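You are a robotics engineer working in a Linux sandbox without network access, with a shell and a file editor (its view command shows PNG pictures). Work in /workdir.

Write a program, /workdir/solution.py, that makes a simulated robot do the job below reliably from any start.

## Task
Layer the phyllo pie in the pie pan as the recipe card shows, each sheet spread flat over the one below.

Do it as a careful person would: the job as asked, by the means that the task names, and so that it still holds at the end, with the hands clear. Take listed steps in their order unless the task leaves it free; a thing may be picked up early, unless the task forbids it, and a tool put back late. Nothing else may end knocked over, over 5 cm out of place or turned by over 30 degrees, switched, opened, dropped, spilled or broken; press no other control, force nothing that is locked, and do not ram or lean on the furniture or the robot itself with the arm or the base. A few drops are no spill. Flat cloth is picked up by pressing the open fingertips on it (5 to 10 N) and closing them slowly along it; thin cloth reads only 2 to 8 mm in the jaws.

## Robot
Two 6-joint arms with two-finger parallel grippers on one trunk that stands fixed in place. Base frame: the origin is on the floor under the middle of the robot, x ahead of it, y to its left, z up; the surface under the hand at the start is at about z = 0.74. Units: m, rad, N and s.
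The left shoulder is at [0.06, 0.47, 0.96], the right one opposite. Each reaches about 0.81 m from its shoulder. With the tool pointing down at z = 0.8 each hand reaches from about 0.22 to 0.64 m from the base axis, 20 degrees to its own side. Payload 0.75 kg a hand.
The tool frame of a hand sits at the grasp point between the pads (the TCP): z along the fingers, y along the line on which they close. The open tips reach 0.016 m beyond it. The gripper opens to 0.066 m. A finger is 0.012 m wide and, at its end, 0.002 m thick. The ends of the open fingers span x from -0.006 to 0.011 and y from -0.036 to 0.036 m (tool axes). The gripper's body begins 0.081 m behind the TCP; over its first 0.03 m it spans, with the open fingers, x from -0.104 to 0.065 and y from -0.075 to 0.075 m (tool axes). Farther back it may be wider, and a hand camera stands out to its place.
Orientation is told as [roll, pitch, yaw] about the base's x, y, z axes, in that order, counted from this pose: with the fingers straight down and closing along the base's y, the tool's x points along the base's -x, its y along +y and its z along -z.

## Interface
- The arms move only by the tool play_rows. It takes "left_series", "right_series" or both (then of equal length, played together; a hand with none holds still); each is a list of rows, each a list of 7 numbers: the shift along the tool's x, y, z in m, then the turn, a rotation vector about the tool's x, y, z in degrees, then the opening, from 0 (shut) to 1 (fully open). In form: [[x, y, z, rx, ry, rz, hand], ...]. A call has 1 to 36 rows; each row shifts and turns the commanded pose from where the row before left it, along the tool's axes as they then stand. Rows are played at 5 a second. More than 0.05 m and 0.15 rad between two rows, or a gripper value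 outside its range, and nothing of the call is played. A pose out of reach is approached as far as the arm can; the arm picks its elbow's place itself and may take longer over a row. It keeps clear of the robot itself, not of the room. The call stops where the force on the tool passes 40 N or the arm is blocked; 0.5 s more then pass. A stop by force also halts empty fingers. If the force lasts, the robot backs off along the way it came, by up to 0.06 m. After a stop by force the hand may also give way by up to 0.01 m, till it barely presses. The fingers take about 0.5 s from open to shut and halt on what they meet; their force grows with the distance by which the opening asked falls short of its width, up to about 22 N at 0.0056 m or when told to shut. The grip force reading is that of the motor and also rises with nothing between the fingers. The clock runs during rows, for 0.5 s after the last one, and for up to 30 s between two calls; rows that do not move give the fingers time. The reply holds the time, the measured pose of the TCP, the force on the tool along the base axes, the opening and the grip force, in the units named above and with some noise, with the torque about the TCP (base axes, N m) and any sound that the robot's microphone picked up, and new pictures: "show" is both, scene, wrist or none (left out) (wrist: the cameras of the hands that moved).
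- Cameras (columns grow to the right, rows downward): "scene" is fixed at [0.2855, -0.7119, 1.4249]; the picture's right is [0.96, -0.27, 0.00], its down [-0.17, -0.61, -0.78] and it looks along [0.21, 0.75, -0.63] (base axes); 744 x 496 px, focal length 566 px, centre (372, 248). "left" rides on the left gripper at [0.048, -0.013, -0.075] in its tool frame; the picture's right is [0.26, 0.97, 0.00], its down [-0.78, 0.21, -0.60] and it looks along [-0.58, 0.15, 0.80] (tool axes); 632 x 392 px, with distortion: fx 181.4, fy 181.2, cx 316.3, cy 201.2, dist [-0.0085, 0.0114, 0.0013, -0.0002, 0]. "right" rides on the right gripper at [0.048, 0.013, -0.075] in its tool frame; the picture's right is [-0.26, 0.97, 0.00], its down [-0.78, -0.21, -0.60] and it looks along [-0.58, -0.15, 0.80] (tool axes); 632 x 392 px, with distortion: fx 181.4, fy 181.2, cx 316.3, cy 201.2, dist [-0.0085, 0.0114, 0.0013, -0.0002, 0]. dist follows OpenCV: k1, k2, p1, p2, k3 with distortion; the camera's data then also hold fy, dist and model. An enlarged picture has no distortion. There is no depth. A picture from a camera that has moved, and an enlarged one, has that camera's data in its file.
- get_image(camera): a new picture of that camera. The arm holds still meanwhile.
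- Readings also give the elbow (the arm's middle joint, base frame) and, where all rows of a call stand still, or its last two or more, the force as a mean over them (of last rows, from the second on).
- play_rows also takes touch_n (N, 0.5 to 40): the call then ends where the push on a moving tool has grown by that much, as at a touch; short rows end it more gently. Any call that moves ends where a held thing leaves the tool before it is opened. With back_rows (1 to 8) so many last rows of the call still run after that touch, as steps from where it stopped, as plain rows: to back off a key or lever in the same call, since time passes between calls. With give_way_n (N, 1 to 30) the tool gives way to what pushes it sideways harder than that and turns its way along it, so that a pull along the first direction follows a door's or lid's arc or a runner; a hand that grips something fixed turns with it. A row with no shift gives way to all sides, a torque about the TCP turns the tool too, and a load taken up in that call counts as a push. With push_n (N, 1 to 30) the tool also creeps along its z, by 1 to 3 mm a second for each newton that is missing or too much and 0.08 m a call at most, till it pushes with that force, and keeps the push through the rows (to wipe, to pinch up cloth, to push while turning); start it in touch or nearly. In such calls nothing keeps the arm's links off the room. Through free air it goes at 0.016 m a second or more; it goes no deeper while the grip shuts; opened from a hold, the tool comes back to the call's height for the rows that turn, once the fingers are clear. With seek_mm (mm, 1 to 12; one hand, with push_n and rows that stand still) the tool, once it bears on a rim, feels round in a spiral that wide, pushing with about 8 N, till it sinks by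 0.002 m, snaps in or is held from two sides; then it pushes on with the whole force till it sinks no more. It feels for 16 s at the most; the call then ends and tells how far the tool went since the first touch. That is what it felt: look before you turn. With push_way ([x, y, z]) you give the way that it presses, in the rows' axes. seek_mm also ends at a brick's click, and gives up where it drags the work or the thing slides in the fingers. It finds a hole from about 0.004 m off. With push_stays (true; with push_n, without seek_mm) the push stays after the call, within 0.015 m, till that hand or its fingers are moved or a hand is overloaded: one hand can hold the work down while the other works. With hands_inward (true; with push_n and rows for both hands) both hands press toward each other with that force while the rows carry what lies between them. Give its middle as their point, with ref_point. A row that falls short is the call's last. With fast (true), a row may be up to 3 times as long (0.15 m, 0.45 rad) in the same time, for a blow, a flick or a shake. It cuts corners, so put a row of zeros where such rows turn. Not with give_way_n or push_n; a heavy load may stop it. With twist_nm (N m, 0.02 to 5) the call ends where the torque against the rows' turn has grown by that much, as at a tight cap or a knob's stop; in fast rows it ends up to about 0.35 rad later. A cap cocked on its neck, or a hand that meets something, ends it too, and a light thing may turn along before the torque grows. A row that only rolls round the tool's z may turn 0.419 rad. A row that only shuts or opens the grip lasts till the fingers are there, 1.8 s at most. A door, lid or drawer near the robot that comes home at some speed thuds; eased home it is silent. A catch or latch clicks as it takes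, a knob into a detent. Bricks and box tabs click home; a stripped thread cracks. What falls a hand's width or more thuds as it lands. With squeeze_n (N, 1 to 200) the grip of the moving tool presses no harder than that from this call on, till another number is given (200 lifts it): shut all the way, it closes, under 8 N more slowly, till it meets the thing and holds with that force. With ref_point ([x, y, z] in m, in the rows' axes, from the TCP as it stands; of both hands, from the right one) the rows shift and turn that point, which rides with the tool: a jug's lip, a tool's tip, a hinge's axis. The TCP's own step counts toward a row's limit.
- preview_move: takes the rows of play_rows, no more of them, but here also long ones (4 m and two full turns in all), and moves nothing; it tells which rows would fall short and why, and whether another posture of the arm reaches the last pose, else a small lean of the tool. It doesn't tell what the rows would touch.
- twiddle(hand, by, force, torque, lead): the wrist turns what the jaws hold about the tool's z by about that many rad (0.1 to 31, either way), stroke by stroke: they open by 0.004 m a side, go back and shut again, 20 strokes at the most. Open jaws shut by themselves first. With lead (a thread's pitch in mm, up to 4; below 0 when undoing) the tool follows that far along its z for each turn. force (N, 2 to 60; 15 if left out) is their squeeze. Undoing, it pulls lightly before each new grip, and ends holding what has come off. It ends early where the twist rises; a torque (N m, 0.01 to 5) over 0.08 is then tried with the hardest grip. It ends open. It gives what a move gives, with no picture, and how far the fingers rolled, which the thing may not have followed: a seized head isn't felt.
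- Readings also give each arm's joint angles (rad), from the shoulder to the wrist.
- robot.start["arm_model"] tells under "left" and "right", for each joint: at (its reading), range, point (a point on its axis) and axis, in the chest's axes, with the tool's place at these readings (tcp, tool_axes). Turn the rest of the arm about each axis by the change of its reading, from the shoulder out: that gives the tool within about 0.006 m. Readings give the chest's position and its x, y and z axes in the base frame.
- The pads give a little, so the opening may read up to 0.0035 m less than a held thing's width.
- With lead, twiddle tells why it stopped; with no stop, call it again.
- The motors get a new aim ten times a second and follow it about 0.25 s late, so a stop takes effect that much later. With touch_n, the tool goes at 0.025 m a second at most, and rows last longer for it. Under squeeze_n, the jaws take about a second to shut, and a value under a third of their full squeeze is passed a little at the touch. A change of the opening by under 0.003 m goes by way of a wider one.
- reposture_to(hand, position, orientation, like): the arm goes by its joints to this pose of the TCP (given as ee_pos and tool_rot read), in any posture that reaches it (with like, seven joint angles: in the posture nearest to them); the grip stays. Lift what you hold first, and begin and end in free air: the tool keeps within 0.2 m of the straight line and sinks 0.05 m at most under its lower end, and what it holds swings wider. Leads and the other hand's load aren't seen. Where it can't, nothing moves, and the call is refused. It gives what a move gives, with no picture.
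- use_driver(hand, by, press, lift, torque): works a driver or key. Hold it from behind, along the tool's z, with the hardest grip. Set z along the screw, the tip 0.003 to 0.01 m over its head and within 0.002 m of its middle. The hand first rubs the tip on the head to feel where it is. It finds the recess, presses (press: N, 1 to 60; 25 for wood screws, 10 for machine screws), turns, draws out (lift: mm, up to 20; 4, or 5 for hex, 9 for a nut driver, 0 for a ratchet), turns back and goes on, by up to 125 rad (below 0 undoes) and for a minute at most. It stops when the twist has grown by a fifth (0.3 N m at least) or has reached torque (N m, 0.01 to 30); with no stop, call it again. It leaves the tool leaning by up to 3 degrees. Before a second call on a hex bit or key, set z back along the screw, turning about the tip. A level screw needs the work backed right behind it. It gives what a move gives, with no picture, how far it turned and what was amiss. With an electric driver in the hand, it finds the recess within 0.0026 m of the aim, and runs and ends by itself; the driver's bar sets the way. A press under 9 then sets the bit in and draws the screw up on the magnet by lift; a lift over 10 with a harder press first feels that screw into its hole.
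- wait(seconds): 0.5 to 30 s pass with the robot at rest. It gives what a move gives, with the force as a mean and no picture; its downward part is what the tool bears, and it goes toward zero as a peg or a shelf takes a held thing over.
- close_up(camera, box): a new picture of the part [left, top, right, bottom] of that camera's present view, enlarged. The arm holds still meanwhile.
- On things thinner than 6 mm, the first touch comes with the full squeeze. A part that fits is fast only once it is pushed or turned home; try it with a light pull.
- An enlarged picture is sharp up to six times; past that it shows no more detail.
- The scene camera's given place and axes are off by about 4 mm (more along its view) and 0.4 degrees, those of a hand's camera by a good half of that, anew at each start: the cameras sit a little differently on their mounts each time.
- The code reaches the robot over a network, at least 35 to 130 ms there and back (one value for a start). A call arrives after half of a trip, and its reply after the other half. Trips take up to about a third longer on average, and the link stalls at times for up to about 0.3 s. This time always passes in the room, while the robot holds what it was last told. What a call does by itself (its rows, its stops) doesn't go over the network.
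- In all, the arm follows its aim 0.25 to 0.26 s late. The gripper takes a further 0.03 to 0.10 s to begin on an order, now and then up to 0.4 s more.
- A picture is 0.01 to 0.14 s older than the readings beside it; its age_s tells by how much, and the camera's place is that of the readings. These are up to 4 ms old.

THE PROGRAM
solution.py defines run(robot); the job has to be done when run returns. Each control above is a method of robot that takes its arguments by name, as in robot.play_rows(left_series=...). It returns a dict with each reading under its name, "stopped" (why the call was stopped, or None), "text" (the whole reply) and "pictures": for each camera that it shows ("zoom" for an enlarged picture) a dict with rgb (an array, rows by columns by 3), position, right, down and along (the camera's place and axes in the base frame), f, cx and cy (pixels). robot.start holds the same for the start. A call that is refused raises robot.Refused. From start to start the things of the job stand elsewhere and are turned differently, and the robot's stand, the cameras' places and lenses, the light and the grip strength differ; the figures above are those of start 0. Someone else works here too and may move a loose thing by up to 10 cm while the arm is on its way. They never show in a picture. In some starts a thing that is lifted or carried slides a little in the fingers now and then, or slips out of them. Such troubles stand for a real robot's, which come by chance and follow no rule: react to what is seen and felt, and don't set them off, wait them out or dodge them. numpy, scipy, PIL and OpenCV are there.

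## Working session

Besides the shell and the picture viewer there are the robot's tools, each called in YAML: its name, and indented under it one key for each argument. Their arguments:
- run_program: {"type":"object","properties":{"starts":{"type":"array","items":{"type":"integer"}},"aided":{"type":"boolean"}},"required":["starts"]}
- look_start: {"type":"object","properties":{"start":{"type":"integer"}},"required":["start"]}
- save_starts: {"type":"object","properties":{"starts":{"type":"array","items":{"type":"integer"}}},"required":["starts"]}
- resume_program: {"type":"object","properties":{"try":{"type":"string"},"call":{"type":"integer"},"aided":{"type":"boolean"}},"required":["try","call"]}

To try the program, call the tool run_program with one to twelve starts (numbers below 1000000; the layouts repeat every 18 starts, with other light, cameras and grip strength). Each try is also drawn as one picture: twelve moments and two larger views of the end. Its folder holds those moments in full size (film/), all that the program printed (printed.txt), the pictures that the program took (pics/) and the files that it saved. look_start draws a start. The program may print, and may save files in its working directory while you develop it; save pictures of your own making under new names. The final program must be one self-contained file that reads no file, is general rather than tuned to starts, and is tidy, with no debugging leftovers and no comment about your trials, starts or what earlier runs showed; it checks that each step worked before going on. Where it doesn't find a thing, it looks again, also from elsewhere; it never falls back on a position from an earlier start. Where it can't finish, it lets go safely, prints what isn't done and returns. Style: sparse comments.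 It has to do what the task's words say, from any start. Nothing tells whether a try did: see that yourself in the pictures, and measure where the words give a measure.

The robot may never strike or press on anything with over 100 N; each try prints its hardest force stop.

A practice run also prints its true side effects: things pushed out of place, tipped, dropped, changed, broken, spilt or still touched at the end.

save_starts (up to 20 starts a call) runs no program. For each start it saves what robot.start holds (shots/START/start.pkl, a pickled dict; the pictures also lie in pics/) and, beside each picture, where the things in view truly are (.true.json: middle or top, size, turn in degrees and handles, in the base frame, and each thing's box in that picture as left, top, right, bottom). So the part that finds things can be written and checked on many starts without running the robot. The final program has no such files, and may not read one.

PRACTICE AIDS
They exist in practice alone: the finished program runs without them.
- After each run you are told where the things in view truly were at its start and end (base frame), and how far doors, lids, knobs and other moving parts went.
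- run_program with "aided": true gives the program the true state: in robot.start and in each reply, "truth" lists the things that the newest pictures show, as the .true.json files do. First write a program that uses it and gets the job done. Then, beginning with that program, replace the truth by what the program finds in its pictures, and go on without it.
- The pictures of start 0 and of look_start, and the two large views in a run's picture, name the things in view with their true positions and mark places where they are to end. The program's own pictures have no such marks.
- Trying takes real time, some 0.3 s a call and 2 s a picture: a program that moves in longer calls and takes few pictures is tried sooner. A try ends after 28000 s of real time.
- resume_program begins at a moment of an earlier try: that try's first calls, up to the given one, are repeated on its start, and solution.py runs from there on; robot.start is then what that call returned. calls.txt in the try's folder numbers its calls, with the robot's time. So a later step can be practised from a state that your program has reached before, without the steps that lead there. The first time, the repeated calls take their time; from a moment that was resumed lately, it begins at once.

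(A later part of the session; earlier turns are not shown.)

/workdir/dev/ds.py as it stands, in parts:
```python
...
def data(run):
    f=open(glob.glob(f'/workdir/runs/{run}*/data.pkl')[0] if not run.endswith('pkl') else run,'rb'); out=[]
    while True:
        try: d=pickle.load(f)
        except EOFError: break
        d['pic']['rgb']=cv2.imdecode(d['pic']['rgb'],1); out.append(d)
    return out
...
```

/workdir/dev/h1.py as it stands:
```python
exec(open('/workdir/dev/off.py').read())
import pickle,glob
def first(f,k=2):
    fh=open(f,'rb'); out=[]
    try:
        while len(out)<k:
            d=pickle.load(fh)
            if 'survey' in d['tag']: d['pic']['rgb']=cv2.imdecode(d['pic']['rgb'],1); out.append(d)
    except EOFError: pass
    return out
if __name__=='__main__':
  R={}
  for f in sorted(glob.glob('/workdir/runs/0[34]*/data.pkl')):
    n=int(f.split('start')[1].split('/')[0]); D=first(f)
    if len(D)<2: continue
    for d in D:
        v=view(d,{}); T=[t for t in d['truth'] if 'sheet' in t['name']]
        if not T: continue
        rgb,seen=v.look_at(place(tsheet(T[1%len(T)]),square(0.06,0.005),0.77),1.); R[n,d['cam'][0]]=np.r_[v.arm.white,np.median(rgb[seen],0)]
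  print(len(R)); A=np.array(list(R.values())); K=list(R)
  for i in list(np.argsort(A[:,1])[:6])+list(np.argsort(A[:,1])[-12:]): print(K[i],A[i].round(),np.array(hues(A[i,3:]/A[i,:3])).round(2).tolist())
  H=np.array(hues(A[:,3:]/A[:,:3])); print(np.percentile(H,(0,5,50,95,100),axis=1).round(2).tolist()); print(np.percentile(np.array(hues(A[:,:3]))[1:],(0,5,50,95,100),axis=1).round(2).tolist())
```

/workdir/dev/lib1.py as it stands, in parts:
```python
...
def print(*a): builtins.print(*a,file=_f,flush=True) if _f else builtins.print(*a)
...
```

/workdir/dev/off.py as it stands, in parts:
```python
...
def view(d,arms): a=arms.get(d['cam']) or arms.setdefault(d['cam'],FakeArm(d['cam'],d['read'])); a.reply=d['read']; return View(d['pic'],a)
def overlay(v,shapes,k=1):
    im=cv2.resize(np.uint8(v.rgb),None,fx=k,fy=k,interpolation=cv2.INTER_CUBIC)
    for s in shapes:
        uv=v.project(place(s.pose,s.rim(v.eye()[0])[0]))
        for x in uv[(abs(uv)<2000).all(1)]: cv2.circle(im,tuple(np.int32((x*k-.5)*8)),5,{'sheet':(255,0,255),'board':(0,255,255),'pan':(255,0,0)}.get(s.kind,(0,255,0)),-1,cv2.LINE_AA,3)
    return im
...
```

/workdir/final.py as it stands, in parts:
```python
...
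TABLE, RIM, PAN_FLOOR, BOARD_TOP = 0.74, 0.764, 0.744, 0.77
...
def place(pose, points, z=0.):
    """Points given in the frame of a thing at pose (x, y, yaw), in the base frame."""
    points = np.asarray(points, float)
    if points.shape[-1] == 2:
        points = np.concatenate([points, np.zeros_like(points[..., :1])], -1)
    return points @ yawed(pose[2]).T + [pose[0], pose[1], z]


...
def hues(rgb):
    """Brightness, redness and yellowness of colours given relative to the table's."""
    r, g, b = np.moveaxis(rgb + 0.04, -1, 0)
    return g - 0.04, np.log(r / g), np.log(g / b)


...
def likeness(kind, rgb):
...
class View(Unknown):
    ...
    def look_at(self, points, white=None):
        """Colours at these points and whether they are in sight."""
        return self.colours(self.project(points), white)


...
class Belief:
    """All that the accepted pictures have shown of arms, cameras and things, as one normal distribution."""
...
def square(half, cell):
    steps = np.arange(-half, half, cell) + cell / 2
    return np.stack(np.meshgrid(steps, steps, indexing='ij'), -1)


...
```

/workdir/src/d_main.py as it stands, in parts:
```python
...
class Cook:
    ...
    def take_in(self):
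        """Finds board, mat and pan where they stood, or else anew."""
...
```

```bash
cd /workdir && cat src/c_plan.py src/d_main.py
```

```text
# ---------------------------------------------------------------- planning

CORNER = np.array([-SHEET[0] / 2, SHEET[1] / 2])
GRIP_Z, BITE, ENTRY = 0.782, 0.019, 0.025
ASKEW = -np.arctan2(SHEET[1], SHEET[0])
DRAG_HEIGHT, DROP_HEIGHT, LAST_PULL, OVERSHOOT = 0.12, 0.026, 0.05, 0.02
VIA, SWEEP, BOW = (0.03, -0.1), rad(-22), 0.01
Plan = namedtuple('Plan', 'cost side flip tips axes')
Grip = namedtuple('Grip', 'cost width take put')


def overlap(p, R, width, pan, board, outside, inside, room=0.02):
    """How deep the hand would stand in the room's things, given the heights in and around the pan."""
    P = p[..., None, :] + hand_points(width) @ np.swapaxes(R, -1, -2)
    floor = np.where(within(pan, PAN, P, 0.006), max(outside, RIM + 0.006), outside)
    floor[within(pan, PAN, P, -0.02)] = inside
    floor[within(board, BOARD, P, 0.002)] = BOARD_TOP + 0.004
    floor[P[..., 0] < STAND_FRONT + room] = STAND_TOP + 0.035
    card = np.minimum(TABLE + (local(pan, P)[..., 0] - 0.15) / 0.3, 1.03)
    floor = np.where(abs(local(pan, P)[..., 1]) < 0.2, np.maximum(floor, card), floor)
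    return (floor - P[..., 2]).max(-1).clip(0, 0.03) / 0.002


def span(length, height, friction=0.45):
    """Ground covered by a strip that is lifted at one end and just begins to slide."""
    lying = np.linspace(length - 1e-3, 1e-3, 80)
    a, free = friction * lying, length - lying
    return np.interp(height, np.hypot(free, a) - a, lying + a * np.arcsinh(free / a))


def drag_path(sheet, held, pan, level):
    """The (fingertip, sheet's yaw, slope) along the way: over the rim corner first, then down along the diagonal.

    The way down bows to the left, so that the hanging near corner does not jam on the pan's right wall."""
    diagonal = -CORNER - held
    length = norm(diagonal)
    start, end = place(sheet, -CORNER, BOARD_TOP), place(pan, -CORNER, level)
    crossing, ahead = place(pan, -CORNER + VIA, RIM), end + LAST_PULL * pointing(pan[2] + ASKEW)
    lag = 0.25 * (sheet[2] - pan[2])
    keys = [(*start, sheet[2], GRIP_Z - BOARD_TOP),
            (*(start + 0.2 * (crossing - start)), pan[2] + SWEEP, 0.9 * DRAG_HEIGHT),
            (*crossing, pan[2] + SWEEP - lag, DRAG_HEIGHT),
            (*(ahead + OVERSHOOT * pointing(pan[2] + np.pi / 2)), pan[2] - lag, DRAG_HEIGHT),
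            (*(end + 0.004 * pointing(pan[2] + ASKEW)), pan[2], DROP_HEIGHT)]
    stages = [(place(sheet, held, GRIP_Z), sheet[2], rad(35))]
    for k in range(1, 14):
        *tail, yaw, height = PchipInterpolator((0, 3, 6, 9, 13), keys)(k)
        aside = np.interp(k, (8, 10, 12, 13), (0, BOW, BOW, 0)) * pointing(pan[2] + np.pi / 2)
        tip = tail - span(length, height) * pointing(yaw + bearing(diagonal)) + height * UP + aside
        stages.append((tip, yaw, rad(np.interp(height, (DROP_HEIGHT, 0.13), (33, 55)))))
    return stages


def at_tip(tip, R, width=0., flip=1):
    """The TCP that puts the lower fingertip at tip."""
    return tip - TIP * R[..., 2] - flip * R[..., 1] * width / 2


def scoop_path(sheet, z):
    """The lower fingertip before the overhanging corner, under it, raising it and ready to grip."""
    e, slope = unit(z * (1, 1, 0)), -z[..., 2:]
    x, y = np.moveaxis(e @ yawed(sheet[2]), -1, 0)[:2]
    edge = place(sheet, CORNER + (0.010, -0.010)) - 0.010 * e / np.maximum(x, -y)[..., None]
    low = np.maximum(0.763 - BITE * slope, TABLE + 0.007) * UP
    under = edge + BITE * np.sqrt(1 - slope ** 2) * e
    return (edge - ENTRY * e + low, under + low, under + 0.002 * e + 0.766 * UP, edge + (BITE + 0.003) * e + GRIP_Z * UP)


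def cheapest(side, steps):
    """The cheapest way through (costs, positions, axes) options, one of each step, with little turning between."""
    wrists, z = [joints(side, p, R)[0][:, 3:] for _, p, R in steps], [R[..., 2] for *_, R in steps]
    total, back = steps[0][0], []
    for i in range(1, len(steps)):
        turning = 2 * ((wrists[i - 1][:, None] - wrists[i]) ** 2).sum(-1) + 20 * (1 - z[i - 1] @ z[i].T)
        ways = total[:, None] + turning * (0.6 if i == 1 else 1)
        back.append(ways.argmin(0))
        total = ways.min(0) + steps[i][0]
    picks = [total.argmin()]
    for b in back[::-1]:
        picks.append(b[picks[-1]])
    return total.min(), [R[k] for (*_, R), k in zip(steps, picks[::-1])]


def heading(R, flip):
    """Where a hand would point if the sheet in its fingers were bent back flat."""
    z, normal = R[..., 2], -flip * R[..., 1]
    return bearing(z - (normal + UP) * z[..., 2:] / (1 + normal[..., 2:]))


def headed(z, azimuth, flip):
    """Tool axes with this z whose heading is azimuth."""
    mirror = unit(z - pointing(azimuth))
    return frame(z, flip * (UP - 2 * mirror * mirror[..., 2:]))


def plan_sheet(side, flip, sheet, board, pan, level, keep=None, gripped=None):
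    """Chooses the hand's orientation all along the way; flip says which finger goes under the sheet.

    The sheet turns with the hand, so the hand has to keep the angle at which it took it."""
    def directions(skews, pitches):
        return pointing(sheet[2] + rad(skews)[:, None], rad(pitches)).reshape(-1, 3)

    def scooping():
        z = directions(range(-98, 15, 4), range(26, 59, 4)) if keep is None else keep[None]
        R, aside = frame(z, -flip * UP), wrap(bearing(z) - sheet[2] + rad(30))
        ps = [at_tip(tip, R, JAW, flip) for tip in scoop_path(sheet, z)[:2]]
        trouble = [3 * strain(side, p, R) + overlap(p, R, JAW, pan, board, TABLE + 0.005, level + 0.004) for p in ps]
        steepness = np.degrees(np.arcsin(-z[:, 2]))
        return 10 * np.maximum(*trouble) + ((steepness - 38) / 10) ** 2 + (aside / rad(30)) ** 2, ps[1], R

    def holding(i, angle):
        (tip, yaw, slope), last = stages[i], i == len(stages) - 1
        if i == 0:
            R, width = frame(choices, -flip * pointing(yaw + ASKEW, slope - np.pi / 2)), 0.04
        else:
            angle = 0.92 * angle - rad(7)  # makes up for the twist that the drawn sheet takes on
            R, width = headed(choices, yaw + angle, flip), 0.02 * last
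        p, normal = at_tip(tip, R, width, flip), -flip * R[..., 1]
        twist, steeper = wrap(bearing(normal) - yaw - ASKEW), np.arccos(normal[:, 2]) - slope
        cost = (10 * strain(side, p, R) + (wrap(heading(R, flip) - yaw - angle) / rad(2)) ** 2
                + weights[i] * ((np.maximum(twist, -0.6 * twist) / rad(16 if i else 25)) ** 2 + (steeper / rad(30)) ** 2))
        cost, p, R = (a[np.argsort(cost)[:50]] for a in (cost, p, R))
        cost += 10 * overlap(p, R, width, pan, board, RIM + 0.004, level + 0.004)
        if last:
            cost += 10 * overlap(p + retreat(R), R, width, pan, board, TABLE, TABLE, 0.008)
        return cost, p, R

    held = CORNER + (0.018, -0.016) if keep is None else local(sheet, scoop_path(sheet, keep)[-1])[:2]
    stages = drag_path(sheet, held, pan, level)
    weights = np.r_[5, np.ones(len(stages) - 5), 2, 3, 5, 8]
    choices, first = directions(range(-130, 101, 6), (25, 30, 35, 40, 45, 51, 58, 65, 73)), scooping()
    if gripped:
        R, yaw = gripped
        start = [first, (np.zeros(1), at_tip(stages[0][0], R[None]), R[None])]
        ways = [start + [holding(i, heading(R, flip) - yaw) for i in range(1, len(stages))]]
    else:
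        ways = ([first] + [holding(i, angle) for i in range(len(stages))] for angle in rad(np.arange(-80, 31, 5)))
    cost, axes = min((cheapest(side, steps) for steps in ways), key=lambda way: way[0])
    return Plan(cost, side, flip, [stage[0] for stage in stages], axes)


def retreat(R):
    """The step that draws the fingers out from under a laid corner."""
    return 0.012 * UP - 0.035 * unit(R[..., 2] * (1, 1, 0))


def best_plan(*layout):
    return min((plan_sheet(side, flip, *layout) for side in SIDE for flip in (1, -1)), key=lambda plan: plan.cost)


def above(point, azimuth, pitch, R):
    """The TCP that has the fingertips just over the height of point, with the pads at it."""
    return at_tip(point + (0.002 + 0.007 * np.cos(pitch)) * UP + 0.005 * np.cos(pitch) * pointing(azimuth), R)


def best_grip(item, others, pan, board, goal, keep=None):
    """The easiest way for the left hand to take a filling and set it down flat at goal."""
    middle, grips = place(item.pose, (0, 0)), []
    turns = pan[2] + rad(np.arange(-180, 180, 15))
    for pitch, room in product(rad((40, 45, 52, 60, 70, 80, 90)), (0.02, 0.012)):
        width, Rs = item.size[1] + room, facing(turns, pitch)
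        ps = above(goal + 0.006 * UP, turns, pitch, Rs)
        putting = (10 * (strain('left', ps, Rs) + overlap(ps, Rs, width, pan, board, TABLE, TABLE))
                   + 3 * strain('left', ps + 0.07 * UP, Rs) + 2 * wrap(turns - pan[2], np.pi / 2) ** 2)
        for quarter, askew in product(range(0, 360, 90 if item.kind == 'butter' else 180), (0, -18, 18)):
            azimuth = item.pose[2] + rad(quarter + askew)
            sides = np.outer((0.5, -0.5), pointing(azimuth + np.pi / 2))
            low = np.maximum(item.underside(middle + sides * item.size[1]), item.on.top(middle + sides * width))
            R = turn(np.arctan2(low[0] - low[1], width) * pointing(azimuth)) @ facing(azimuth, pitch)
            p = above(middle + low.mean() * UP, azimuth, pitch, R)
            cost = (10 * (strain('left', p, R) + overlap(p, R, width, pan, board, TABLE - 0.01, TABLE))
                    + 3 * strain('left', p + 0.08 * UP, R) + 4 * (np.pi / 2 - pitch) ** 2 - 150 * room + abs(askew))
            hand = p + hand_points(width) @ R.T
            for other in others:
                beside = hand[hand[:, 2] < other.underside(hand) + other.thickness + 0.003]
                cost += 4e3 * (0.004 - other.beyond(beside).max(-1)).max(initial=0)
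            if keep is not None:
                cost += 50 * norm(turn_of(keep.T @ R)) ** 2
            costs = cost + putting + 0.3 * ((joints('left', ps, Rs)[0] - joints('left', p, R)[0])[:, 3:] ** 2).sum(1)
            grips.append(Grip(costs.min(), width, (p, R), (ps[costs.argmin()], Rs[costs.argmin()])))
    return min(grips, key=lambda grip: grip.cost)


# ---------------------------------------------------------------- the job

# Where the hands look from: x, y, z, azimuth and pitch of the left hand, mirrored for the right.
OUTLOOKS = ((0.245, 0.24, 1.25, -10, 72), (0.22, 0.29, 1.29, -15, 68), (0.24, 0.33, 1.2, -15, 74),
            (0.33, 0.3, 1.22, -20, 76))
# The feta lies beside the butter below it, not on top, where it would slide off.
SLOTS = {'butter': ((0, 0.052), (0, -0.052)), 'feta': ((0.06, 0), (-0.06, 0))}
GRIPPED = {'butter': (0.029, 0.036), 'feta': (0.035, 0.0445)}
TRIES, CRAMPED = 5, 70


class Trouble(Exception):
    pass


class Cook:
    def __init__(self, robot):
        self.robot, self.arms = robot, {side: Arm(robot, side) for side in SIDE}
        self.outlooks, self.belief, self.level = dict.fromkeys(SIDE), Belief(), PAN_FLOOR
        self.views = self.room = self.board = self.mat = self.pan = None

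    def look(self, side):
        return View(self.robot.get_image(camera=side)['pictures'][side], self.arms[side])

    def go(self, side, pose):
        arm, self.outlooks[side] = self.arms[side], None
        for _ in range(2):
            with suppress(self.robot.Refused):
                if arm.jump(*pose):
                    return
            arm.move([raised(arm.pose(), 0.08)])
        raise Trouble(f'the {side} arm was stopped on its way')

    def withdraw(self, outlook=OUTLOOKS[0]):
        x, y, z, azimuth, pitch = outlook
        for side, arm in sorted(self.arms.items(), key=lambda item: -item[1].pose()[0][2]):
            if self.outlooks[side] != outlook:
                self.go(side, (np.array([x, SIDE[side] * y, z]), facing(SIDE[side] * rad(azimuth), rad(pitch))))
                arm.grip(0, 1)
                self.outlooks[side] = outlook

    def take_in(self):
        """Finds board, mat and pan where they stood, or else anew."""
        if self.room:
            supported = well_supported(self.belief.fit(self.views, self.room, (10, 5, 3)), self.pan)
            if self.belief.settle(supported and find_pan(self.views, self.room[:2], self.pan) is self.pan):
                return True
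        room = find_room(self.belief, self.views)
        if room:
            self.board, self.mat, self.pan = self.room = room
        return room

    def survey(self, wanted, find, first=0):
        """Looks over the table, from one place after another until find() gives something."""
        for i in range(len(OUTLOOKS)):
            self.withdraw(OUTLOOKS[(first + i) % len(OUTLOOKS)])
            self.views = [self.look(side) for side in SIDE]
            found = self.take_in() and find()
            if found:
                return found
        raise Trouble(f'cannot see {wanted}')

    def close_look(self, view, things, reaches, support=0.5):
        """Locates the hand among the things; False if the first of them is not where it was."""
        self.belief.fit([view], list(dict.fromkeys(things + self.room)), reaches)
        moved = norm((things[0].pose - things[0].guess)[:2])
        good = self.belief.settle(things[0].support > support and moved < 0.03 and norm(view.value[3:]) < 0.012)
        if good:
            view.arm.seen_from, view.arm.rest = view.pivot, view.value
        return good

    def give_up(self):
        """Opens the hands where they are and takes them away."""
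        with suppress(Trouble, self.robot.Refused):
            for side, arm in self.arms.items():
                if self.outlooks[side] is None:
                    arm.grip(1)
            self.withdraw()

    # ------------------------------------------------------------ sheets

    def top_sheet(self):
        sheet = find_top_sheet(self.views, self.board)
        if sheet:
            self.belief.fit(self.views, [sheet], (6, 4, 3))
            return self.belief.settle(sheet.support > 0.4) and sheet

    def scoop(self, sheet):
        """Slips one finger under the sheet's overhanging corner and shuts.

        Gives the plan if the corner is held and the pan still stands where the plan has it."""
        def poses(height=0.):
            R = plan.axes[0]
            return [(at_tip(tip + height * UP, R, JAW, plan.flip), R) for tip in scoop_path(sheet.pose, R[:, 2])]

        def replanned(gripped=None):
            return plan_sheet(plan.side, plan.flip, sheet.pose, self.board.pose, self.pan.pose, self.level,
                              plan.axes[0][:, 2], gripped)

        plan = best_plan(sheet.pose, self.board.pose, self.pan.pose, self.level)
        arm = self.arms[plan.side]
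        self.go(plan.side, poses(0.11)[0])
        arm.move([(*poses(0.09)[0], 1.), poses(0.07)[0]], step=0.02, squeeze_n=200)
        for height, reaches in ((0.03, (30, 15, 8, 4)), (0., (12, 6, 4))):
            if not self.close_look(self.look(plan.side), [sheet], reaches):
                arm.move([poses(0.11)[0]])
                return None
            plan = replanned()
            arm.move([poses(height)[0]], step=0.015, learn=0.7)
        tip, R = scoop_path(sheet.pose, plan.axes[0][:, 2])[-1], plan.axes[1]
        closing = [(at_tip(tip + 0.003 * UP * (w < 0.6), R, w * JAW, plan.flip), R, w) for w in (0.6, 0.45, 0.3, 0.15, 0.)]
        if arm.move(poses()[1:2], step=0.008, learn=0.7):
            arm.move(poses()[1:] + closing, step=0.008)
            arm.grip(0, 2)
            if holds_sheet(arm, 0.0008) and norm(arm.pose()[0] - closing[-1][0]) < 0.015:
                before, view = next(v for v in self.views if v.arm is not arm), self.look(OTHER[plan.side])
                view.value = before.value
                if not has_shifted(self.pan, before, view):
                    return replanned((arm.pose()[1], sheet.pose[2] + swivel(view, sheet)))
        self.let_go(arm)

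    def let_go(self, arm):
        """Opens a little and draws the fingers out from under the sheet."""
        p, R = arm.true_goal()
        flip, opening = -np.sign(R[2, 1]), max(arm.opening, 0.3)
        tip = p + TIP * R[:, 2] + flip * R[:, 1] * arm.opening * JAW / 2
        steps = [(0, (arm.opening + opening) / 2), (0, opening), (retreat(R), opening)]
        arm.move([(at_tip(tip + step, R, w * JAW, flip), R, w) for step, w in steps], step=0.012)
        arm.move([raised(arm.true_goal(), 0.1)], step=0.015)

    def drag(self, plan):
        arm = self.arms[plan.side]
        path = [(at_tip(tip, R), R) for tip, R in zip(plan.tips[1:], plan.axes[2:])]
        for i in range(0, len(path), 4):
            arm.move(path[i:i + 4], step=0.012, swing=0.07)
            if not holds_sheet(arm):
                break
        self.let_go(arm)

    def lies_spread(self, below, taken):
        """Whether dough fills the pan and hides the filling below, and the sheet taken is gone from the board."""
        rest = find_top_sheet(self.views, self.board)
        return (filled(self.views, self.pan, self.level) > 0.7 and (not rest or rest.pose[1] < taken.pose[1] - 0.015)
                and not (below and any(map(self.is_inside, fillings_at_pan(self.views, below, self.pan)))))

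    def add_sheet(self, below):
        for attempt in range(TRIES):
            sheet = self.survey('a sheet on the board', self.top_sheet, attempt)
            plan = self.scoop(sheet)
            if plan:
                self.drag(plan)
                self.survey('the sheet lie spread in the pan', lambda: self.lies_spread(below, sheet))
                self.level += SIZES['sheet'][2]
                return
        raise Trouble('cannot get hold of the sheet')

    # ------------------------------------------------------------ fillings

    def loose_fillings(self, kind):
        found = find_fillings(self.views[0], kind, self.mat, [self.board, self.pan])
        self.belief.fit(self.views[:1], found + [self.mat], (4, 3))
        fillings = [Shape(kind, filling.pose, self.mat) for filling in found if filling.support > 0.55]
        self.belief.settle(False)
        return fillings

    def slot(self, offset):
        return place(self.pan.pose, offset, self.level)

    def is_inside(self, filling, margin=-0.002):
        return within(self.pan.pose, SHEET, filling.corners(), margin).all()

    def spot(self, view, fillings, reaches):
        """Finds the fillings again from close by; None if the first is gone."""
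        self.belief.fit([view], self.room, 3 * np.array(reaches))
        near = filling_near(view, fillings[0], 0.04)
        fillings = [Shape(f.kind, near[1] if near and f is fillings[0] else f.pose, f.on) for f in fillings]
        return fillings if self.close_look(view, fillings, reaches, 0.25 if near else 0.5) else None

    def pick(self, item, others, offset):
        """Takes the filling gently; gives the grip if it is held."""
        def choose(keep=None):
            return best_grip(item, others, self.pan.pose, self.board.pose, self.slot(offset), keep)

        arm, grip = self.arms['left'], choose()
        self.go('left', raised(grip.take, 0.11))
        arm.move([(*raised(grip.take, 0.085), 1.), raised(grip.take, 0.07)], step=0.015)
        for height, reaches in ((0.035, (15, 8, 4)), (0.018, (10, 5, 4))):
            seen = self.spot(self.look('left'), [item] + others, reaches)
            if seen:
                item, *others = seen
                grip = choose(grip.take[1])
            if not seen or grip.cost > CRAMPED:
                arm.move([raised(arm.true_goal(), 0.06)])
                return None
            arm.move([raised(grip.take, height + 0.02), raised(grip.take, height)], step=0.015, learn=0.7)
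        opening = min(1., grip.width / JAW)
        arm.move([(*raised(grip.take, 0.016), opening), grip.take], step=0.006)
        for stuck in range(4):
            # So gentle a squeeze cannot shut fingertips that bear on the mat.
            if stuck or arm.borne > 6:
                arm.move([raised(grip.take, arm.pose()[0][2] - grip.take[0][2] + 0.0015)])
            arm.grip(0, 8, squeeze_n=3)
            if arm.width < GRIPPED[item.kind][1]:
                break
        held = holds(arm, item)
        if not held:
            arm.grip(opening)
        arm.move([raised(grip.take, 0.09)], step=0.015)
        return grip if held and holds(arm, item) else None

    def put(self, item, grip):
        arm = self.arms['left']
        arm.move([raised(grip.put, 0.09), raised(grip.put, 0.03)], learn=0.7)
        held = holds(arm, item)
        if held:
            arm.move([grip.put], step=0.006)
        arm.grip(min(1., (item.size[1] + 0.012) / JAW))
        arm.move([raised(arm.true_goal(), 0.1)], step=0.015)
        return held

    def take_stock(self, kind, unserved, margin):
        """The free slots in the pan and the fillings to go there; None if the count does not add up."""
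        free, items, strays = list(SLOTS[kind]), self.loose_fillings(kind), []
        for filling in fillings_at_pan(self.views, kind, self.pan):
            if free and self.is_inside(filling, margin):
                free.remove(min(free, key=lambda offset: norm(self.slot(offset)[:2] - filling.pose[:2])))
            elif all(norm((filling.pose - item.pose)[:2]) > 0.03 for item in items):
                strays.append(filling)
        items += strays[:max(len(free) - len(items), 0)]
        if len(items) == len(free) or (free == unserved and (items or not free)):
            return free, items[:len(free)]
        if len(items) == len(unserved):  # white on white hardly shows in a bright picture
            return unserved, items

    def add_fillings(self, kind):
        unserved, misses = list(SLOTS[kind]), 0
        while True:
            margin = -0.002 if misses < 3 else 0.02
            free, items = self.survey(f'all the {kind}', lambda: self.take_stock(kind, unserved, margin), misses)
            if not free:
                self.level += 0.004
                return
            if misses == TRIES:
                raise Trouble(f'cannot bring the {kind} into the pan')
            around = items + (self.loose_fillings('feta') if kind == 'butter' else [])
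            beside = {item: [other for other in around if other is not item] for item in items}
            cost = {(item, offset): best_grip(item, beside[item], self.pan.pose, self.board.pose, self.slot(offset)).cost
                    for item in items for offset in free}
            pairs = min((list(zip(items, order)) for order in permutations(free)), key=lambda ps: sum(map(cost.get, ps)))
            item, offset = min(pairs, key=cost.get)
            grip = self.pick(item, beside[item], offset)
            served = grip and self.put(item, grip) and offset in unserved
            if served:
                unserved.remove(offset)
            misses += not served


def raised(pose, height):
    return pose[0] + height * UP, pose[1]


def holds_sheet(arm, least=0.0004):
    return least < arm.width < 0.01


def holds(arm, item):
    return GRIPPED[item.kind][0] < arm.width < GRIPPED[item.kind][1]


def run(robot):
    cook, below = Cook(robot), None
    for done, layer in enumerate(RECIPE):
        try:
            if layer == 'sheet':
                cook.add_sheet(below)
            else:
                cook.add_fillings(layer)
        except (Trouble, robot.Refused) as trouble:
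            print(f'Stopped: {trouble}. Not done: {", ".join(RECIPE[done:])}.')
            cook.give_up()
            return
        below = layer
    print('The pie is layered.')
```

```bash
cd /workdir && cat dev/hook.py dev/mk.sh dev/lg.sh dev/off.py dev/ds.py dev/q1.py dev/ed.py
```

```text
import traceback
def near(T,x):
    c=[t for t in things(T,{'mat':'filling board','board':'dough board'}.get(x.kind,x.kind)) if 'centre' in t]
    return min(c,key=lambda t:norm(np.array(t['centre'][:2])-x.pose[:2])) if c else None
def terr(x,T):
    t=near(T,x)
    if t is None: return '?'
    b=tsheet(t) if x.kind=='sheet' else tpose(t,off=np.pi/2); a=x.pose
    return '%d,%d,%.0f'%(round((a[0]-b[0])*1e3),round((a[1]-b[1])*1e3),np.degrees(wrap(a[2]-b[2],np.pi/2)))
def hook(cls,name):
    def deco(f):
        old=getattr(cls,name); setattr(cls,name,lambda s,*a,**k:f(s,lambda:old(s,*a,**k),*a,**k))
    return deco
STATE=dict(n=0,step='',known={},pre=None)
def tag(s,t): STATE['n']+=1; s.robot.tag='%02d%s'%(STATE['n'],t)
def alltruth(s):
    T={}
    for x in s.robot.recent[-2:]:
        for t in x: T[t['name'],tuple(np.round(t.get('centre',0),2).ravel())]=t
    return list(T.values())
@hook(Cook,'survey')
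def _(s,go,*a,**k):
    tag(s,'survey'); fail=None
    try: r=go()
    except Trouble as e: fail=e
    T=alltruth(s)
    if s.outlooks['left']!=OUTLOOKS[0]: log('  OUTLOOK',OUTLOOKS.index(s.outlooks['left']))
    if s.room is not STATE.get('room') and s.room: STATE['room']=s.room; log('room pan',terr(s.pan,T),'board',terr(s.board,T),'mat',terr(s.mat,T))
    for k in('pan','dough board','filling board'):
        for t in things(T,k)[:1]:
            if k in STATE['known'] and norm(STATE['known'][k]-t['centre'])>0.004: log('  MOVED',k,(t['centre']-STATE['known'][k]).round(3))
            STATE['known'][k]=np.array(t['centre'])
    if STATE['pre'] and things(T,'pan'):
        kind,pre=STATE['pre']; STATE['pre']=None
        new=[t for t in things(T,kind) if 'centre' in t]
        if new and kind=='sheet':
            t=max(new,key=lambda t:min([norm(np.array(t['own_corners'])-k) for k in pre]+[9])); log(STATE['msg'],'=>',showk(t,tpan(T)),'f%.2f'%filled(s.views,s.pan,s.level))
        elif new:
            t=min(new,key=lambda t:norm(t['centre']-pre)); log(STATE['msg'],'=> PUT',((local(tpan(T),np.array(t['centre']))-0.744*UP)*1e3).round().astype(int),'t%d y%d'%(t['tilt'],round(wrap(t['yaw']+90-np.degrees(tpan(T)[2]),180))))
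    STATE['T']=T
    if fail: raise fail
    return r
@hook(Cook,'close_look')
def _(s,go,view,th,*a):
    r=go(); T=s.robot.recent[-1]
    (log if not r or th[0].support<0.5 else lambda *a:builtins.print(*a,file=_calls))('   look',th[0].kind[0],'OK' if r else 'BAD','sup %.2f'%th[0].support,'err',terr(th[0],T),'pan',terr(s.pan,STATE['T']),'rest',np.degrees(view.value[:3]).round(1),(view.value[3:]*1e3).round().astype(int)); tag(s,'close'); return r
@hook(Cook,'scoop')
def _(s,go,sheet):
    tag(s,'close'); T=STATE['T']; t=near(T,sheet); r=go()
    STATE['msg']='sheet '+(pinfo(r,sheet.pose[2])+' sw%d'%round(STATE['sw']) if r else 'MISSED')
    if not r: log(STATE['msg'])
    if r and t: STATE['pre']=('sheet',[np.array(x['own_corners']) for x in things(T,'sheet') if x is not t])
    return r
@hook(Cook,'pick')
def _(s,go,item,others,offset,*a):
    tag(s,'close'); t=near(STATE['T'],item); r=go()
    STATE['msg']='%s t%s '%(item.kind,t and t['tilt'])+('c%.0f pitch %.0f w %.1f'%(r.cost,np.degrees(np.arcsin(-r.take[1][2,2])),s.arms['left'].width*1e3) if r else 'MISSED w %.1f'%(s.arms['left'].width*1e3))
    if not r: log(STATE['msg'])
    STATE['pre']=r and (item.kind,s.slot(offset)); STATE['yaw']=r and np.arctan2(r.put[1][1,1],r.put[1][0,1])+np.pi/2 or 0
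    return r
@hook(Arm,'move')
def _(s,go,path,**k):
    r=go()
    if k.get('learn') and k.get('step')==0.008: STATE['miss']=((s.reading()[0]-s.goal[0])*1e3).round().astype(int); builtins.print('   entry miss',STATE['miss'],file=_calls)
    return r
_swivel=swivel
def swivel(v,sh): a=_swivel(v,sh); STATE['sw']=np.degrees(a); return a
_drags=open('drag.pkl','wb')
@hook(Cook,'drag')
def _(s,go,plan):
    arm=s.arms[plan.side]; other='left' if plan.side=='right' else 'right'; tag(s,'drag'); rec=[]; pre=STATE['pre']
    def snap():
        T=things(s.robot.get_image(camera=other).get('truth',[]),'sheet'); p,R=arm.pose()
        K=max([np.array(t['own_corners']) for t in T],key=lambda K:min([norm(K-k) for k in pre[1]]+[9])) if T and pre else None
        rec.append(dict(tip=p+TIP*R[:,2],R=R,w=arm.width,K=K))
    def mv(*a,**k):
        r=Arm.move(arm,*a,**k)
        if SNAP: snap()
        else: rec.append(dict(w=arm.width))
        return r
    if SNAP: snap()
    arm.move=mv
    try: r=go()
    finally: del arm.move
    W=[x['w']*1e3 for x in rec if x['w']<0.01]; STATE['msg']+=' w%.1f-%.1f'%(W[0],W[-1])
    pickle.dump(dict(plan=tuple(plan),rec=rec,pan=s.pan.pose,board=s.board.pose,level=s.level,T=STATE['T']),_drags); _drags.flush()
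    return r
SNAP=False
_run=run
def run(robot):
    robot=Tap(robot); builtins_print=print
    globals()['print']=lambda *a:(log(*a),builtins.print(*a))
    try: _run(robot)
    except Exception: log(traceback.format_exc()[-700:])
    T=STATE['T']; pan=tpan(T); S=sorted([t for t in things(T,'sheet') if 'own_corners' in t],key=lambda t:t['centre'][2])
    log('end t',round(robot.last['clock']),' | '.join(' '.join(showk(t,pan).split()[i] for i in(1,5,7)) for t in S))
#!/bin/bash
cd /workdir; cat src/a_core.py src/b_see.py src/c_plan.py src/d_main.py > final.py
if [ "$1" = final ]; then cp final.py solution.py; else cat final.py dev/aid.py dev/dbg.py dev/hook.py $@ > solution.py; fi
python -m py_compile solution.py && (python -m pyflakes final.py 2>/dev/null; true)
#!/bin/bash
for d in $(ls -d /workdir/runs/$1_start* | sort -t t -k4 -V); do echo "== $(basename $d)"; grep -v "${2:-^zzz}" $d/log.txt | cut -c1-${3:-150}; done
import sys,time,re
sys.path.insert(0,'/workdir/dev')
for _f in('src/a_core.py','src/b_see.py','src/c_plan.py','dev/aid.py'): exec(open('/workdir/'+_f).read())
from ds import data,sheet as mont,lab
from truth import layout
np.set_printoptions(precision=1,suppress=True,linewidth=200)
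import types
def FakeArm(side,read): return Arm(types.SimpleNamespace(start=read),side)
def view(d,arms): a=arms.get(d['cam']) or arms.setdefault(d['cam'],FakeArm(d['cam'],d['read'])); a.reply=d['read']; return View(d['pic'],a)
def overlay(v,shapes,k=1):
    im=cv2.resize(np.uint8(v.rgb),None,fx=k,fy=k,interpolation=cv2.INTER_CUBIC)
    for s in shapes:
        uv=v.project(place(s.pose,s.rim(v.eye()[0])[0]))
        for x in uv[(abs(uv)<2000).all(1)]: cv2.circle(im,tuple(np.int32((x*k-.5)*8)),5,{'sheet':(255,0,255),'board':(0,255,255),'pan':(255,0,0)}.get(s.kind,(0,255,0)),-1,cv2.LINE_AA,3)
    return im
def world(D,i,n):
    T={}
    for j,d in sorted(enumerate(D),key=lambda x:-abs(x[0]-i)):
        for name in {t['name'] for t in d['truth']}:
            new=[t for t in d['truth'] if t['name']==name]
            if len(new)>=len(T.get(name,[])): T[name]=new
    for t in layout(n%18):
        if t['name'] not in T: T[t['name']]=[t]
    return sum(T.values(),[])
def perr(a,b,per=np.pi): return '%d,%d,%.1f'%(round((a[0]-b[0])*1e3),round((a[1]-b[1])*1e3),np.degrees(wrap(a[2]-b[2],per)))
def tshapes(T):
    T=[t for t in T if 'centre' in t]
    board=Shape('board',tboard(T)); mat=Shape('mat',tpose(things(T,'filling board')[0])); pan=Shape('pan',tpan(T))
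    F=[Shape(k,tpose(t,off=np.pi/2),mat) for k in('butter','feta') for t in things(T,k) if not within(pan.pose,PAN,np.array(t['centre']))]
    return [board,mat,pan]+F
def truefix(v,S,reaches=(12,6,3,3)):
    for s in S: s.doubt=s.doubt*1e-4
    v.doubt=v.doubt*np.repeat([1,2],3); v.supports=None; fit([v],S,reaches)
import pickle,cv2,numpy as np,glob
def data(run):
    f=open(glob.glob(f'/workdir/runs/{run}*/data.pkl')[0] if not run.endswith('pkl') else run,'rb'); out=[]
    while True:
        try: d=pickle.load(f)
        except EOFError: break
        d['pic']['rgb']=cv2.imdecode(d['pic']['rgb'],1); out.append(d)
    return out
def sheet(ims,cols,W=460,out='/tmp/m.png'):
    ims=[cv2.resize(i,(W,int(W*i.shape[0]/i.shape[1])),interpolation=cv2.INTER_AREA) for i in ims]; H=max(i.shape[0] for i in ims)
    ims=[np.pad(i,((0,H-i.shape[0]),(0,0),(0,0))) for i in ims]+[np.zeros((H,W,3),np.uint8)]*(-len(ims)%cols)
    cv2.imwrite(out,np.vstack([np.hstack(ims[i:i+cols]) for i in range(0,len(ims),cols)])[...,::-1])
def lab(im,t): im=im.copy(); cv2.putText(im,t,(4,im.shape[0]-8),0,0.7,(0,255,0),2); return im
if __name__=='__main__':
    import sys,re
    ims=[lab(d['pic']['rgb'],'%s %s %s'%(r[-2:],d['tag'],d['cam'][0])) for r in sys.argv[3:] for d in data(r) if re.search(sys.argv[2],d['tag']+' '+d['cam'])]
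    print(len(ims)); sheet(ims,int(sys.argv[1]),1840//int(sys.argv[1]))
exec(open('/workdir/dev/off.py').read()); exec(open('/workdir/src/d_main.py').read())
D=data('052_start135'); ims=[cv2.resize(d['pic']['rgb'][30:190,200:460],None,fx=3,fy=3,interpolation=cv2.INTER_CUBIC) for d in D[10:12]]
D=data('052_start165'); arms={}; cook=Cook.__new__(Cook); cook.belief=Belief(); cook.room=None
for i in(3,5): cook.views=[view(x,arms) for x in D[i:i+2]]; cook.take_in()
T=world(D,5,165); sh=cook.top_sheet(); t=max([tsheet(t) for t in things(T,'sheet')],key=lambda p:p[1])
print('sheet',perr(sh.pose,t),'board',perr(cook.board.pose,tboard(T)),'offs',np.degrees(arms['right'].offsets.value[:6]),arms['right'].offsets.value[6:]*1e3)
v=view(D[7],arms); ims.append(overlay(v,[sh]+cook.room)); S=cook.belief.fit([v],[sh]+cook.room,(30,15,8,4)); ims.append(overlay(v,[sh]+cook.room))
print(S*100,'sheet',perr(sh.pose,t),'moved',(sh.pose-sh.guess)*1e3,'view',np.degrees(v.value[:3]),v.value[3:]*1e3,'offs',np.degrees(arms['right'].offsets.value[:6]),arms['right'].offsets.value[6:]*1e3)
mont(ims,2,700)
def sub(f,a,b,n=1):
    f='/workdir/'+f; s=open(f).read(); assert s.count(a)==n,(f,a,s.count(a)); open(f,'w').write(s.replace(a,b))
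```

```bash
cd /workdir && export OMP_NUM_THREADS=1 OPENBLAS_NUM_THREADS=1 && cat > dev/q2.py <<'E'
exec(open('/workdir/dev/off.py').read()); exec(open('/workdir/src/d_main.py').read())
D=data('052_start165'); arms={}; cook=Cook.__new__(Cook); cook.belief=Belief(); cook.room=None
for i in(3,5): cook.views=[view(x,arms) for x in D[i:i+2]]; cook.take_in()
grid = square(0.16, 0.002)[50:110]
P=place(cook.board.pose, grid, BOARD_TOP)
for v in cook.views:
    rgb,seen=v.look_at(P); l,r,y=hues(rgb)
    print(v.arm.white); print((l.mean(0)[::6]*100).astype(int)); print((y.mean(0)[::6]*100).astype(int)); print((likeness('sheet',rgb).mean(0)[::6]*100).astype(int)); print((seen.mean(0)[::6]*100).astype(int))
mont([overlay(v,cook.room) for v in cook.views],2,800)
E
python dev/q2.py; cat dev/aid.py dev/dbg.py
```

```text
[140.9 137.6 121. ]
[ 72  73  71  81 132 134 135 137 137 138 138 139 139 139 140 141 142 141 142 143 144 144 145 144  72  32  29]
[ 5  5  8 15 10 11 10  9  9  9  9  9  9  9  9  8  8  8  8  7  6  6  6  4 16 31 13]
[  0   0   0   0  98 100 100 100  96  97  97  98  93  94  93  85  79  84  87  85  74  63  53  39   0   0   0]
[100 100 100 100 100 100 100 100 100 100 100 100 100 100 100 100 100 100 100 100 100 100 100 100 100 100 100]
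[161.1 152.1 131.8]
[ 83  80  69 112 148 148 150 151 152 152 152 153 153 153 154 155 156 155 156 157 158 158 159 160  62  81  92]
[ 3  3  8 10  9  9  8  7  7  7  7  7  7  7  7  6  6  7  6  5  5  5  4  3 20  2  1]
[ 0  0  0 14 89 95 95 87 83 84 84 80 80 83 70 64 61 72 66 56 47 44 35 21  0  0  0]
[100 100 100 100 100 100 100 100 100 100 100 100 100 100 100 100 100 100 100 100 100 100 100 100 100 100 100]
def things(T,name): return [t for t in T if name in t['name']]
def tpose(t,period=np.pi,off=0.): return np.array([*t['centre'][:2],wrap(rad(t['yaw'])+off,period)])
def tpan(T): return tpose(things(T,'pan')[0],off=np.pi/2*(things(T,'pan')[0]['size'][0]<0.26))
def tboard(T): t=things(T,'dough board')[0]; return tpose(t,off=np.pi/2*(t['size'][0]>0.25))
def tsheet(t):
    k=np.array(t['own_corners']); d=k[3]-k[0]+k[2]-k[1]; y=np.arctan2(d[1],d[0])
    return np.r_[(k[0]-place((0,0,y),CORNER))[:2],y]
def pinfo(p,y=0.):
    a=lambda R:'%d,%d'%(round(np.degrees(np.arctan2(R[1,2],R[0,2])-y)),round(-np.degrees(np.arcsin(R[2,2]))))
    return '%s%+d c%3.0f s%s g%s e%s'%(p.side[0],p.flip,min(999,p.cost),a(p.axes[0]),a(p.axes[1]),a(p.axes[-1]))
def angles(P,stages):
    out=[]; held=None
    for R,(tip,e,slope) in zip(P.axes[1:],stages):
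        n=-P.flip*R[:,1]; l=np.cross(UP,e); d=unit(np.cross(l,n)); tw=np.degrees(np.arctan2(R[:,2]@np.cross(n,d),R[:,2]@d)); held=tw if held is None else held
        out.append((np.degrees(np.arctan2(e[1],e[0])),np.degrees(np.arctan2(n@e,n[2])),np.degrees(np.arcsin(n@l)),tw-held))
    return held,np.round(out).astype(int).T
def wings(t):
    A,B,C,D=np.array(t['own_corners']); e=unit((C-A)*[1,1,0]); l=np.cross(UP,e)
    return '%d/%d'%(-(B-C)@l*1e3,(B[2]-0.744)*1e3),'%d/%d'%((D-C)@l*1e3,(D[2]-0.744)*1e3)


import builtins, pickle
np.set_printoptions(precision=4, suppress=True, linewidth=170)
_log=open('log.txt','w')
_calls=open('rows.txt','w')
def log(*a): builtins.print(*a,file=_log,flush=True)
class Tap:
    def __init__(s,r):
        s.r=r; s.recent=[]; s.start=r.start; s.Refused=r.Refused; s.tag='start'; s.n=0; s.T=[]; s.f=open('data.pkl','wb'); s.keep(r.start); s.last=r.start
    def keep(s,rep):
        if rep.get('pictures'):
            s.T=rep.get('truth',[]); s.recent=s.recent[-3:]+[s.T]
            for k,c in rep['pictures'].items():
                pickle.dump(dict(tag=s.tag,cam=k,n=s.n,pic={**c,'rgb':cv2.imencode('.png',c['rgb'])[1]},truth=s.T,read={a:b for a,b in s.last.items() if a not in('pictures','truth','text')} if s.n else {a:b for a,b in rep.items() if a not in('pictures','truth','text')}),s.f); s.f.flush()
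    def __getattr__(s,k):
        def f(**kw):
            s.n+=1; rep=getattr(s.r,k)(**kw)
            if 'left_ee_pos' in rep: s.last=rep
            s.keep(rep)
            ex=[l for l in rep.get('text','').split('\n') if l and not l.startswith(('left_','right_','chest','clock','left joints','right joints','pictures','truth','stops so far'))]
            if k in('play_rows','reposture_to') and (rep.get('stopped') or ex and 'as was asked' not in ex[0]): log('   MSG',s.n,s.tag,(str(rep.get('stopped') or '')+' '+' | '.join(ex))[:170])
            if k=='play_rows':
                h='left' if 'left_series' in kw else 'right'
                builtins.print(s.n,s.tag,h[0],len(kw[h+'_series']),'t%.1f'%rep['clock'],'p',(np.array(rep[h+'_ee_pos'])*1e3).round().astype(int),'F',np.round(rep[h+'_ft_force']).astype(int),'w %.1f gf %.1f'%(rep[h+'_width']*1e3,rep[h+'_grasp_force']),'ask %.2f'%kw[h+'_series'][-1][6],' | '.join(ex)[:200] if ex and 'as was asked' not in ex[0] or len(ex)>1 else '',file=_calls,flush=True)
            return rep
        return f
def showk(t,pan):
    K=local(pan,np.array(t['own_corners']))-0.744*UP; d=K[3]-K[0]+K[2]-K[1]
    e=min(norm(K[i]-K[j])*1e3-n for i,j,n in ((0,1,178),(2,3,178),(0,3,242),(1,2,242),(0,2,300),(1,3,300)))
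    return 'open %.2f short %d mid %d,%d yaw %d z %s'%(t['lies_open'],e,*(K.mean(0)[:2]*1e3).round(),round(np.degrees(np.arctan2(d[1],d[0]))),(K[:,2]*1e3).round().astype(int))
```

View /tmp/m.png

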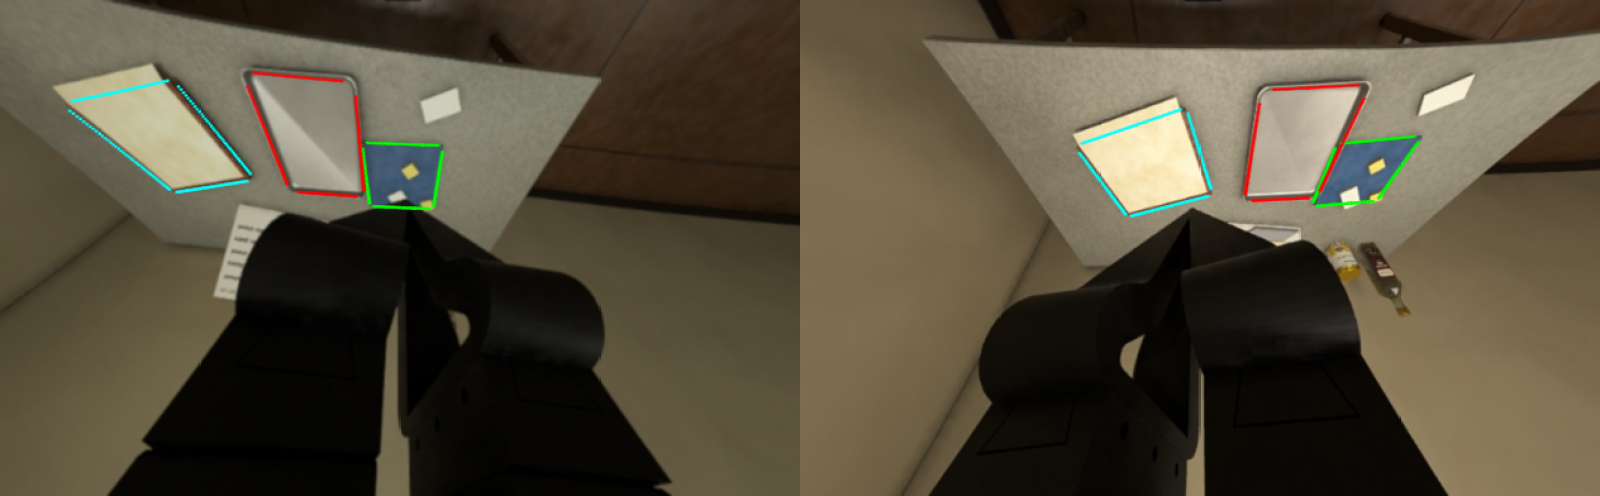

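```bash
cd /workdir && export OMP_NUM_THREADS=1 OPENBLAS_NUM_THREADS=1 && cat dev/h2.py dev/h6.py; ls -la /tmp/sv_*.pkl; ls runs | sed 's/_start.*//' | uniq -c | tail -22 | tr '\n' ' '
```

```text
# exposure test: python dev/h2.py RUN leftG rightG
exec(open('/workdir/dev/off.py').read()); exec(open('/workdir/src/d_main.py').read())
import pickle,collections
r=sys.argv[1]; G=[float(x) for x in sys.argv[2:4]]; C=pickle.load(open('/tmp/sv_%s.pkl'%r,'rb')); rng=np.random.default_rng(0); cnt=collections.Counter(); seen=set()
def gain(im,g): 
    x=cv2.imdecode(im,1).astype(np.float32)
    if g<1: x=x+rng.normal(0,2.5*np.sqrt(1/g**2-1),x.shape)
    return np.uint8((x*g).clip(0,255))
for c in C:
    V=[]; arms={}
    for d,(val,off,white),g in zip(c['D'],c['cal'],G):
        k=g/white[1] if g else 1; d['pic']['rgb']=gain(d['pic']['rgb'],k); a=FakeArm(d['cam'],d['read']); a.white=white*k; a.offsets.value=a.offsets.guess=off; v=View(d['pic'],a); v.value=v.guess=val; V.append(v)
    cook=Cook.__new__(Cook); cook.views=V; cook.belief=Belief(); cook.level=PAN_FLOOR+0.003
    cook.room=cook.board,cook.mat,cook.pan=[Shape(k,p) for k,p in zip(('board','mat','pan'),c['room'])]
    msg=[]; T=c['D'][0]['truth']+c['D'][1]['truth']
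    if c['run'] not in seen:
        seen.add(c['run']); W=[View(d['pic'],FakeArm(d['cam'],d['read'])) for d in c['D']]; room=find_room(Belief(),W); cnt['room']+=1
        if not room or norm(room[2].pose[:2]-c['tp'][:2])>0.02: msg.append('NO ROOM')
    sup=cook.belief.fit(V,cook.room,(10,5,3)); cook.belief.settle(True)
    if not well_supported(sup,cook.pan): msg.append('unsupported %s'%sup.round(2).tolist())
    if c['sheets']<3:
        s=cook.top_sheet(); S=[tsheet(t) for t in T if 'sheet' in t['name'] and 'own_corners' in t and not within(c['tp'],PAN,np.array(t['centre']))]
        t=max(S,key=lambda p:p[1]); cnt['sheet']+=1
        if not s or norm(s.pose[:2]-t[:2])>0.016: msg.append('SHEET %s'%(perr(s.pose,t) if s else None))
    for kind in('butter','feta'):
        n=len({tuple(t['centre']) for t in things(T,kind) if 'centre' in t and not within(c['tp'],PAN,np.array(t['centre']),0.02)}); m=len(cook.loose_fillings(kind)); cnt['loose']+=1
        if n!=m: msg.append('loose %s %d of %d'%(kind,m,n))
    for kind in [['butter'],['butter','feta'],['feta']][min(c['sheets'],3)-1]:
        n=len([t for t in c['F'] if kind in t['name']])*(c['sheets']<=(1 if kind=='butter' else 2)); m=len(fillings_at_pan(V,kind,cook.pan)); cnt['pan']+=1
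        if n!=m: msg.append('pan %s %d of %d'%(kind,m,n))
    f=filled(V,cook.pan,cook.level)
    if f<0.8: msg.append('filled %.2f'%f)
    if msg: print(c['run'][9:],c['tag'][:2],c['sheets'],'; '.join(msg))
print(cnt)
exec(open('/workdir/dev/h1.py').read().split("if __name__")[0]); exec(open('/workdir/dev/g4.py').read().split("if __name__")[0].split('import pickle')[1])
def f2(views,pan,level,y=0.045):
    sights=[view.look_at(place(pan.pose,square(0.1,0.005)[:,6:34],level)) for view in views]
    seen=np.any([s for _,s in sights],0)
    return np.any([s&(hues(rgb)[0]>1.1)&(hues(rgb)[2]>y) for rgb,s in sights],0).sum()/max(seen.sum(),1)
def f3(views,pan,level): return np.nanmean(coverage(views,'sheet',place(pan.pose,square(0.1,0.005)[:,6:34],level))>0.25)
E=[];F=[]
for r in sys.argv[1:]:
    for f in glob.glob('/workdir/runs/%s_*/data.pkl'%r):
        D=first(f); V=[view(d,{}) for d in D]; room=find_room(Belief(),V)
        if room: E.append([g(V,room[2],PAN_FLOOR) for g in(filled,f2,f3)])
    last=None
    for c,V,pan in cases(r):
        if (c['run'],c['sheets'])!=last: F.append([g(V,pan,PAN_FLOOR+0.003) for g in(filled,f2,f3)])
        last=c['run'],c['sheets']
print('empty',np.sort(E,0)[-4:].T*100,'\nfull',np.sort(F,0)[:5].T*100)
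-rw-r--r-- 1 agent agent 53127140 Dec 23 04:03 /tmp/sv_038.pkl
-rw-r--r-- 1 agent agent 54396847 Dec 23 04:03 /tmp/sv_039.pkl
-rw-r--r-- 1 agent agent 51695810 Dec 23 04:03 /tmp/sv_042.pkl
-rw-r--r-- 1 agent agent 42145470 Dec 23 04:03 /tmp/sv_043.pkl
-rw-r--r-- 1 agent agent 30694121 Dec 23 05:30 /tmp/sv_first.pkl
      1 026       1 027       1 028       1 029      12 030       1 031       1 032       1 033       1 034       1 035       1 036      12 037      12 038      12 039       1 040       1 041      12 042       8 043       1 044       8 045       8 051       8 052 
```

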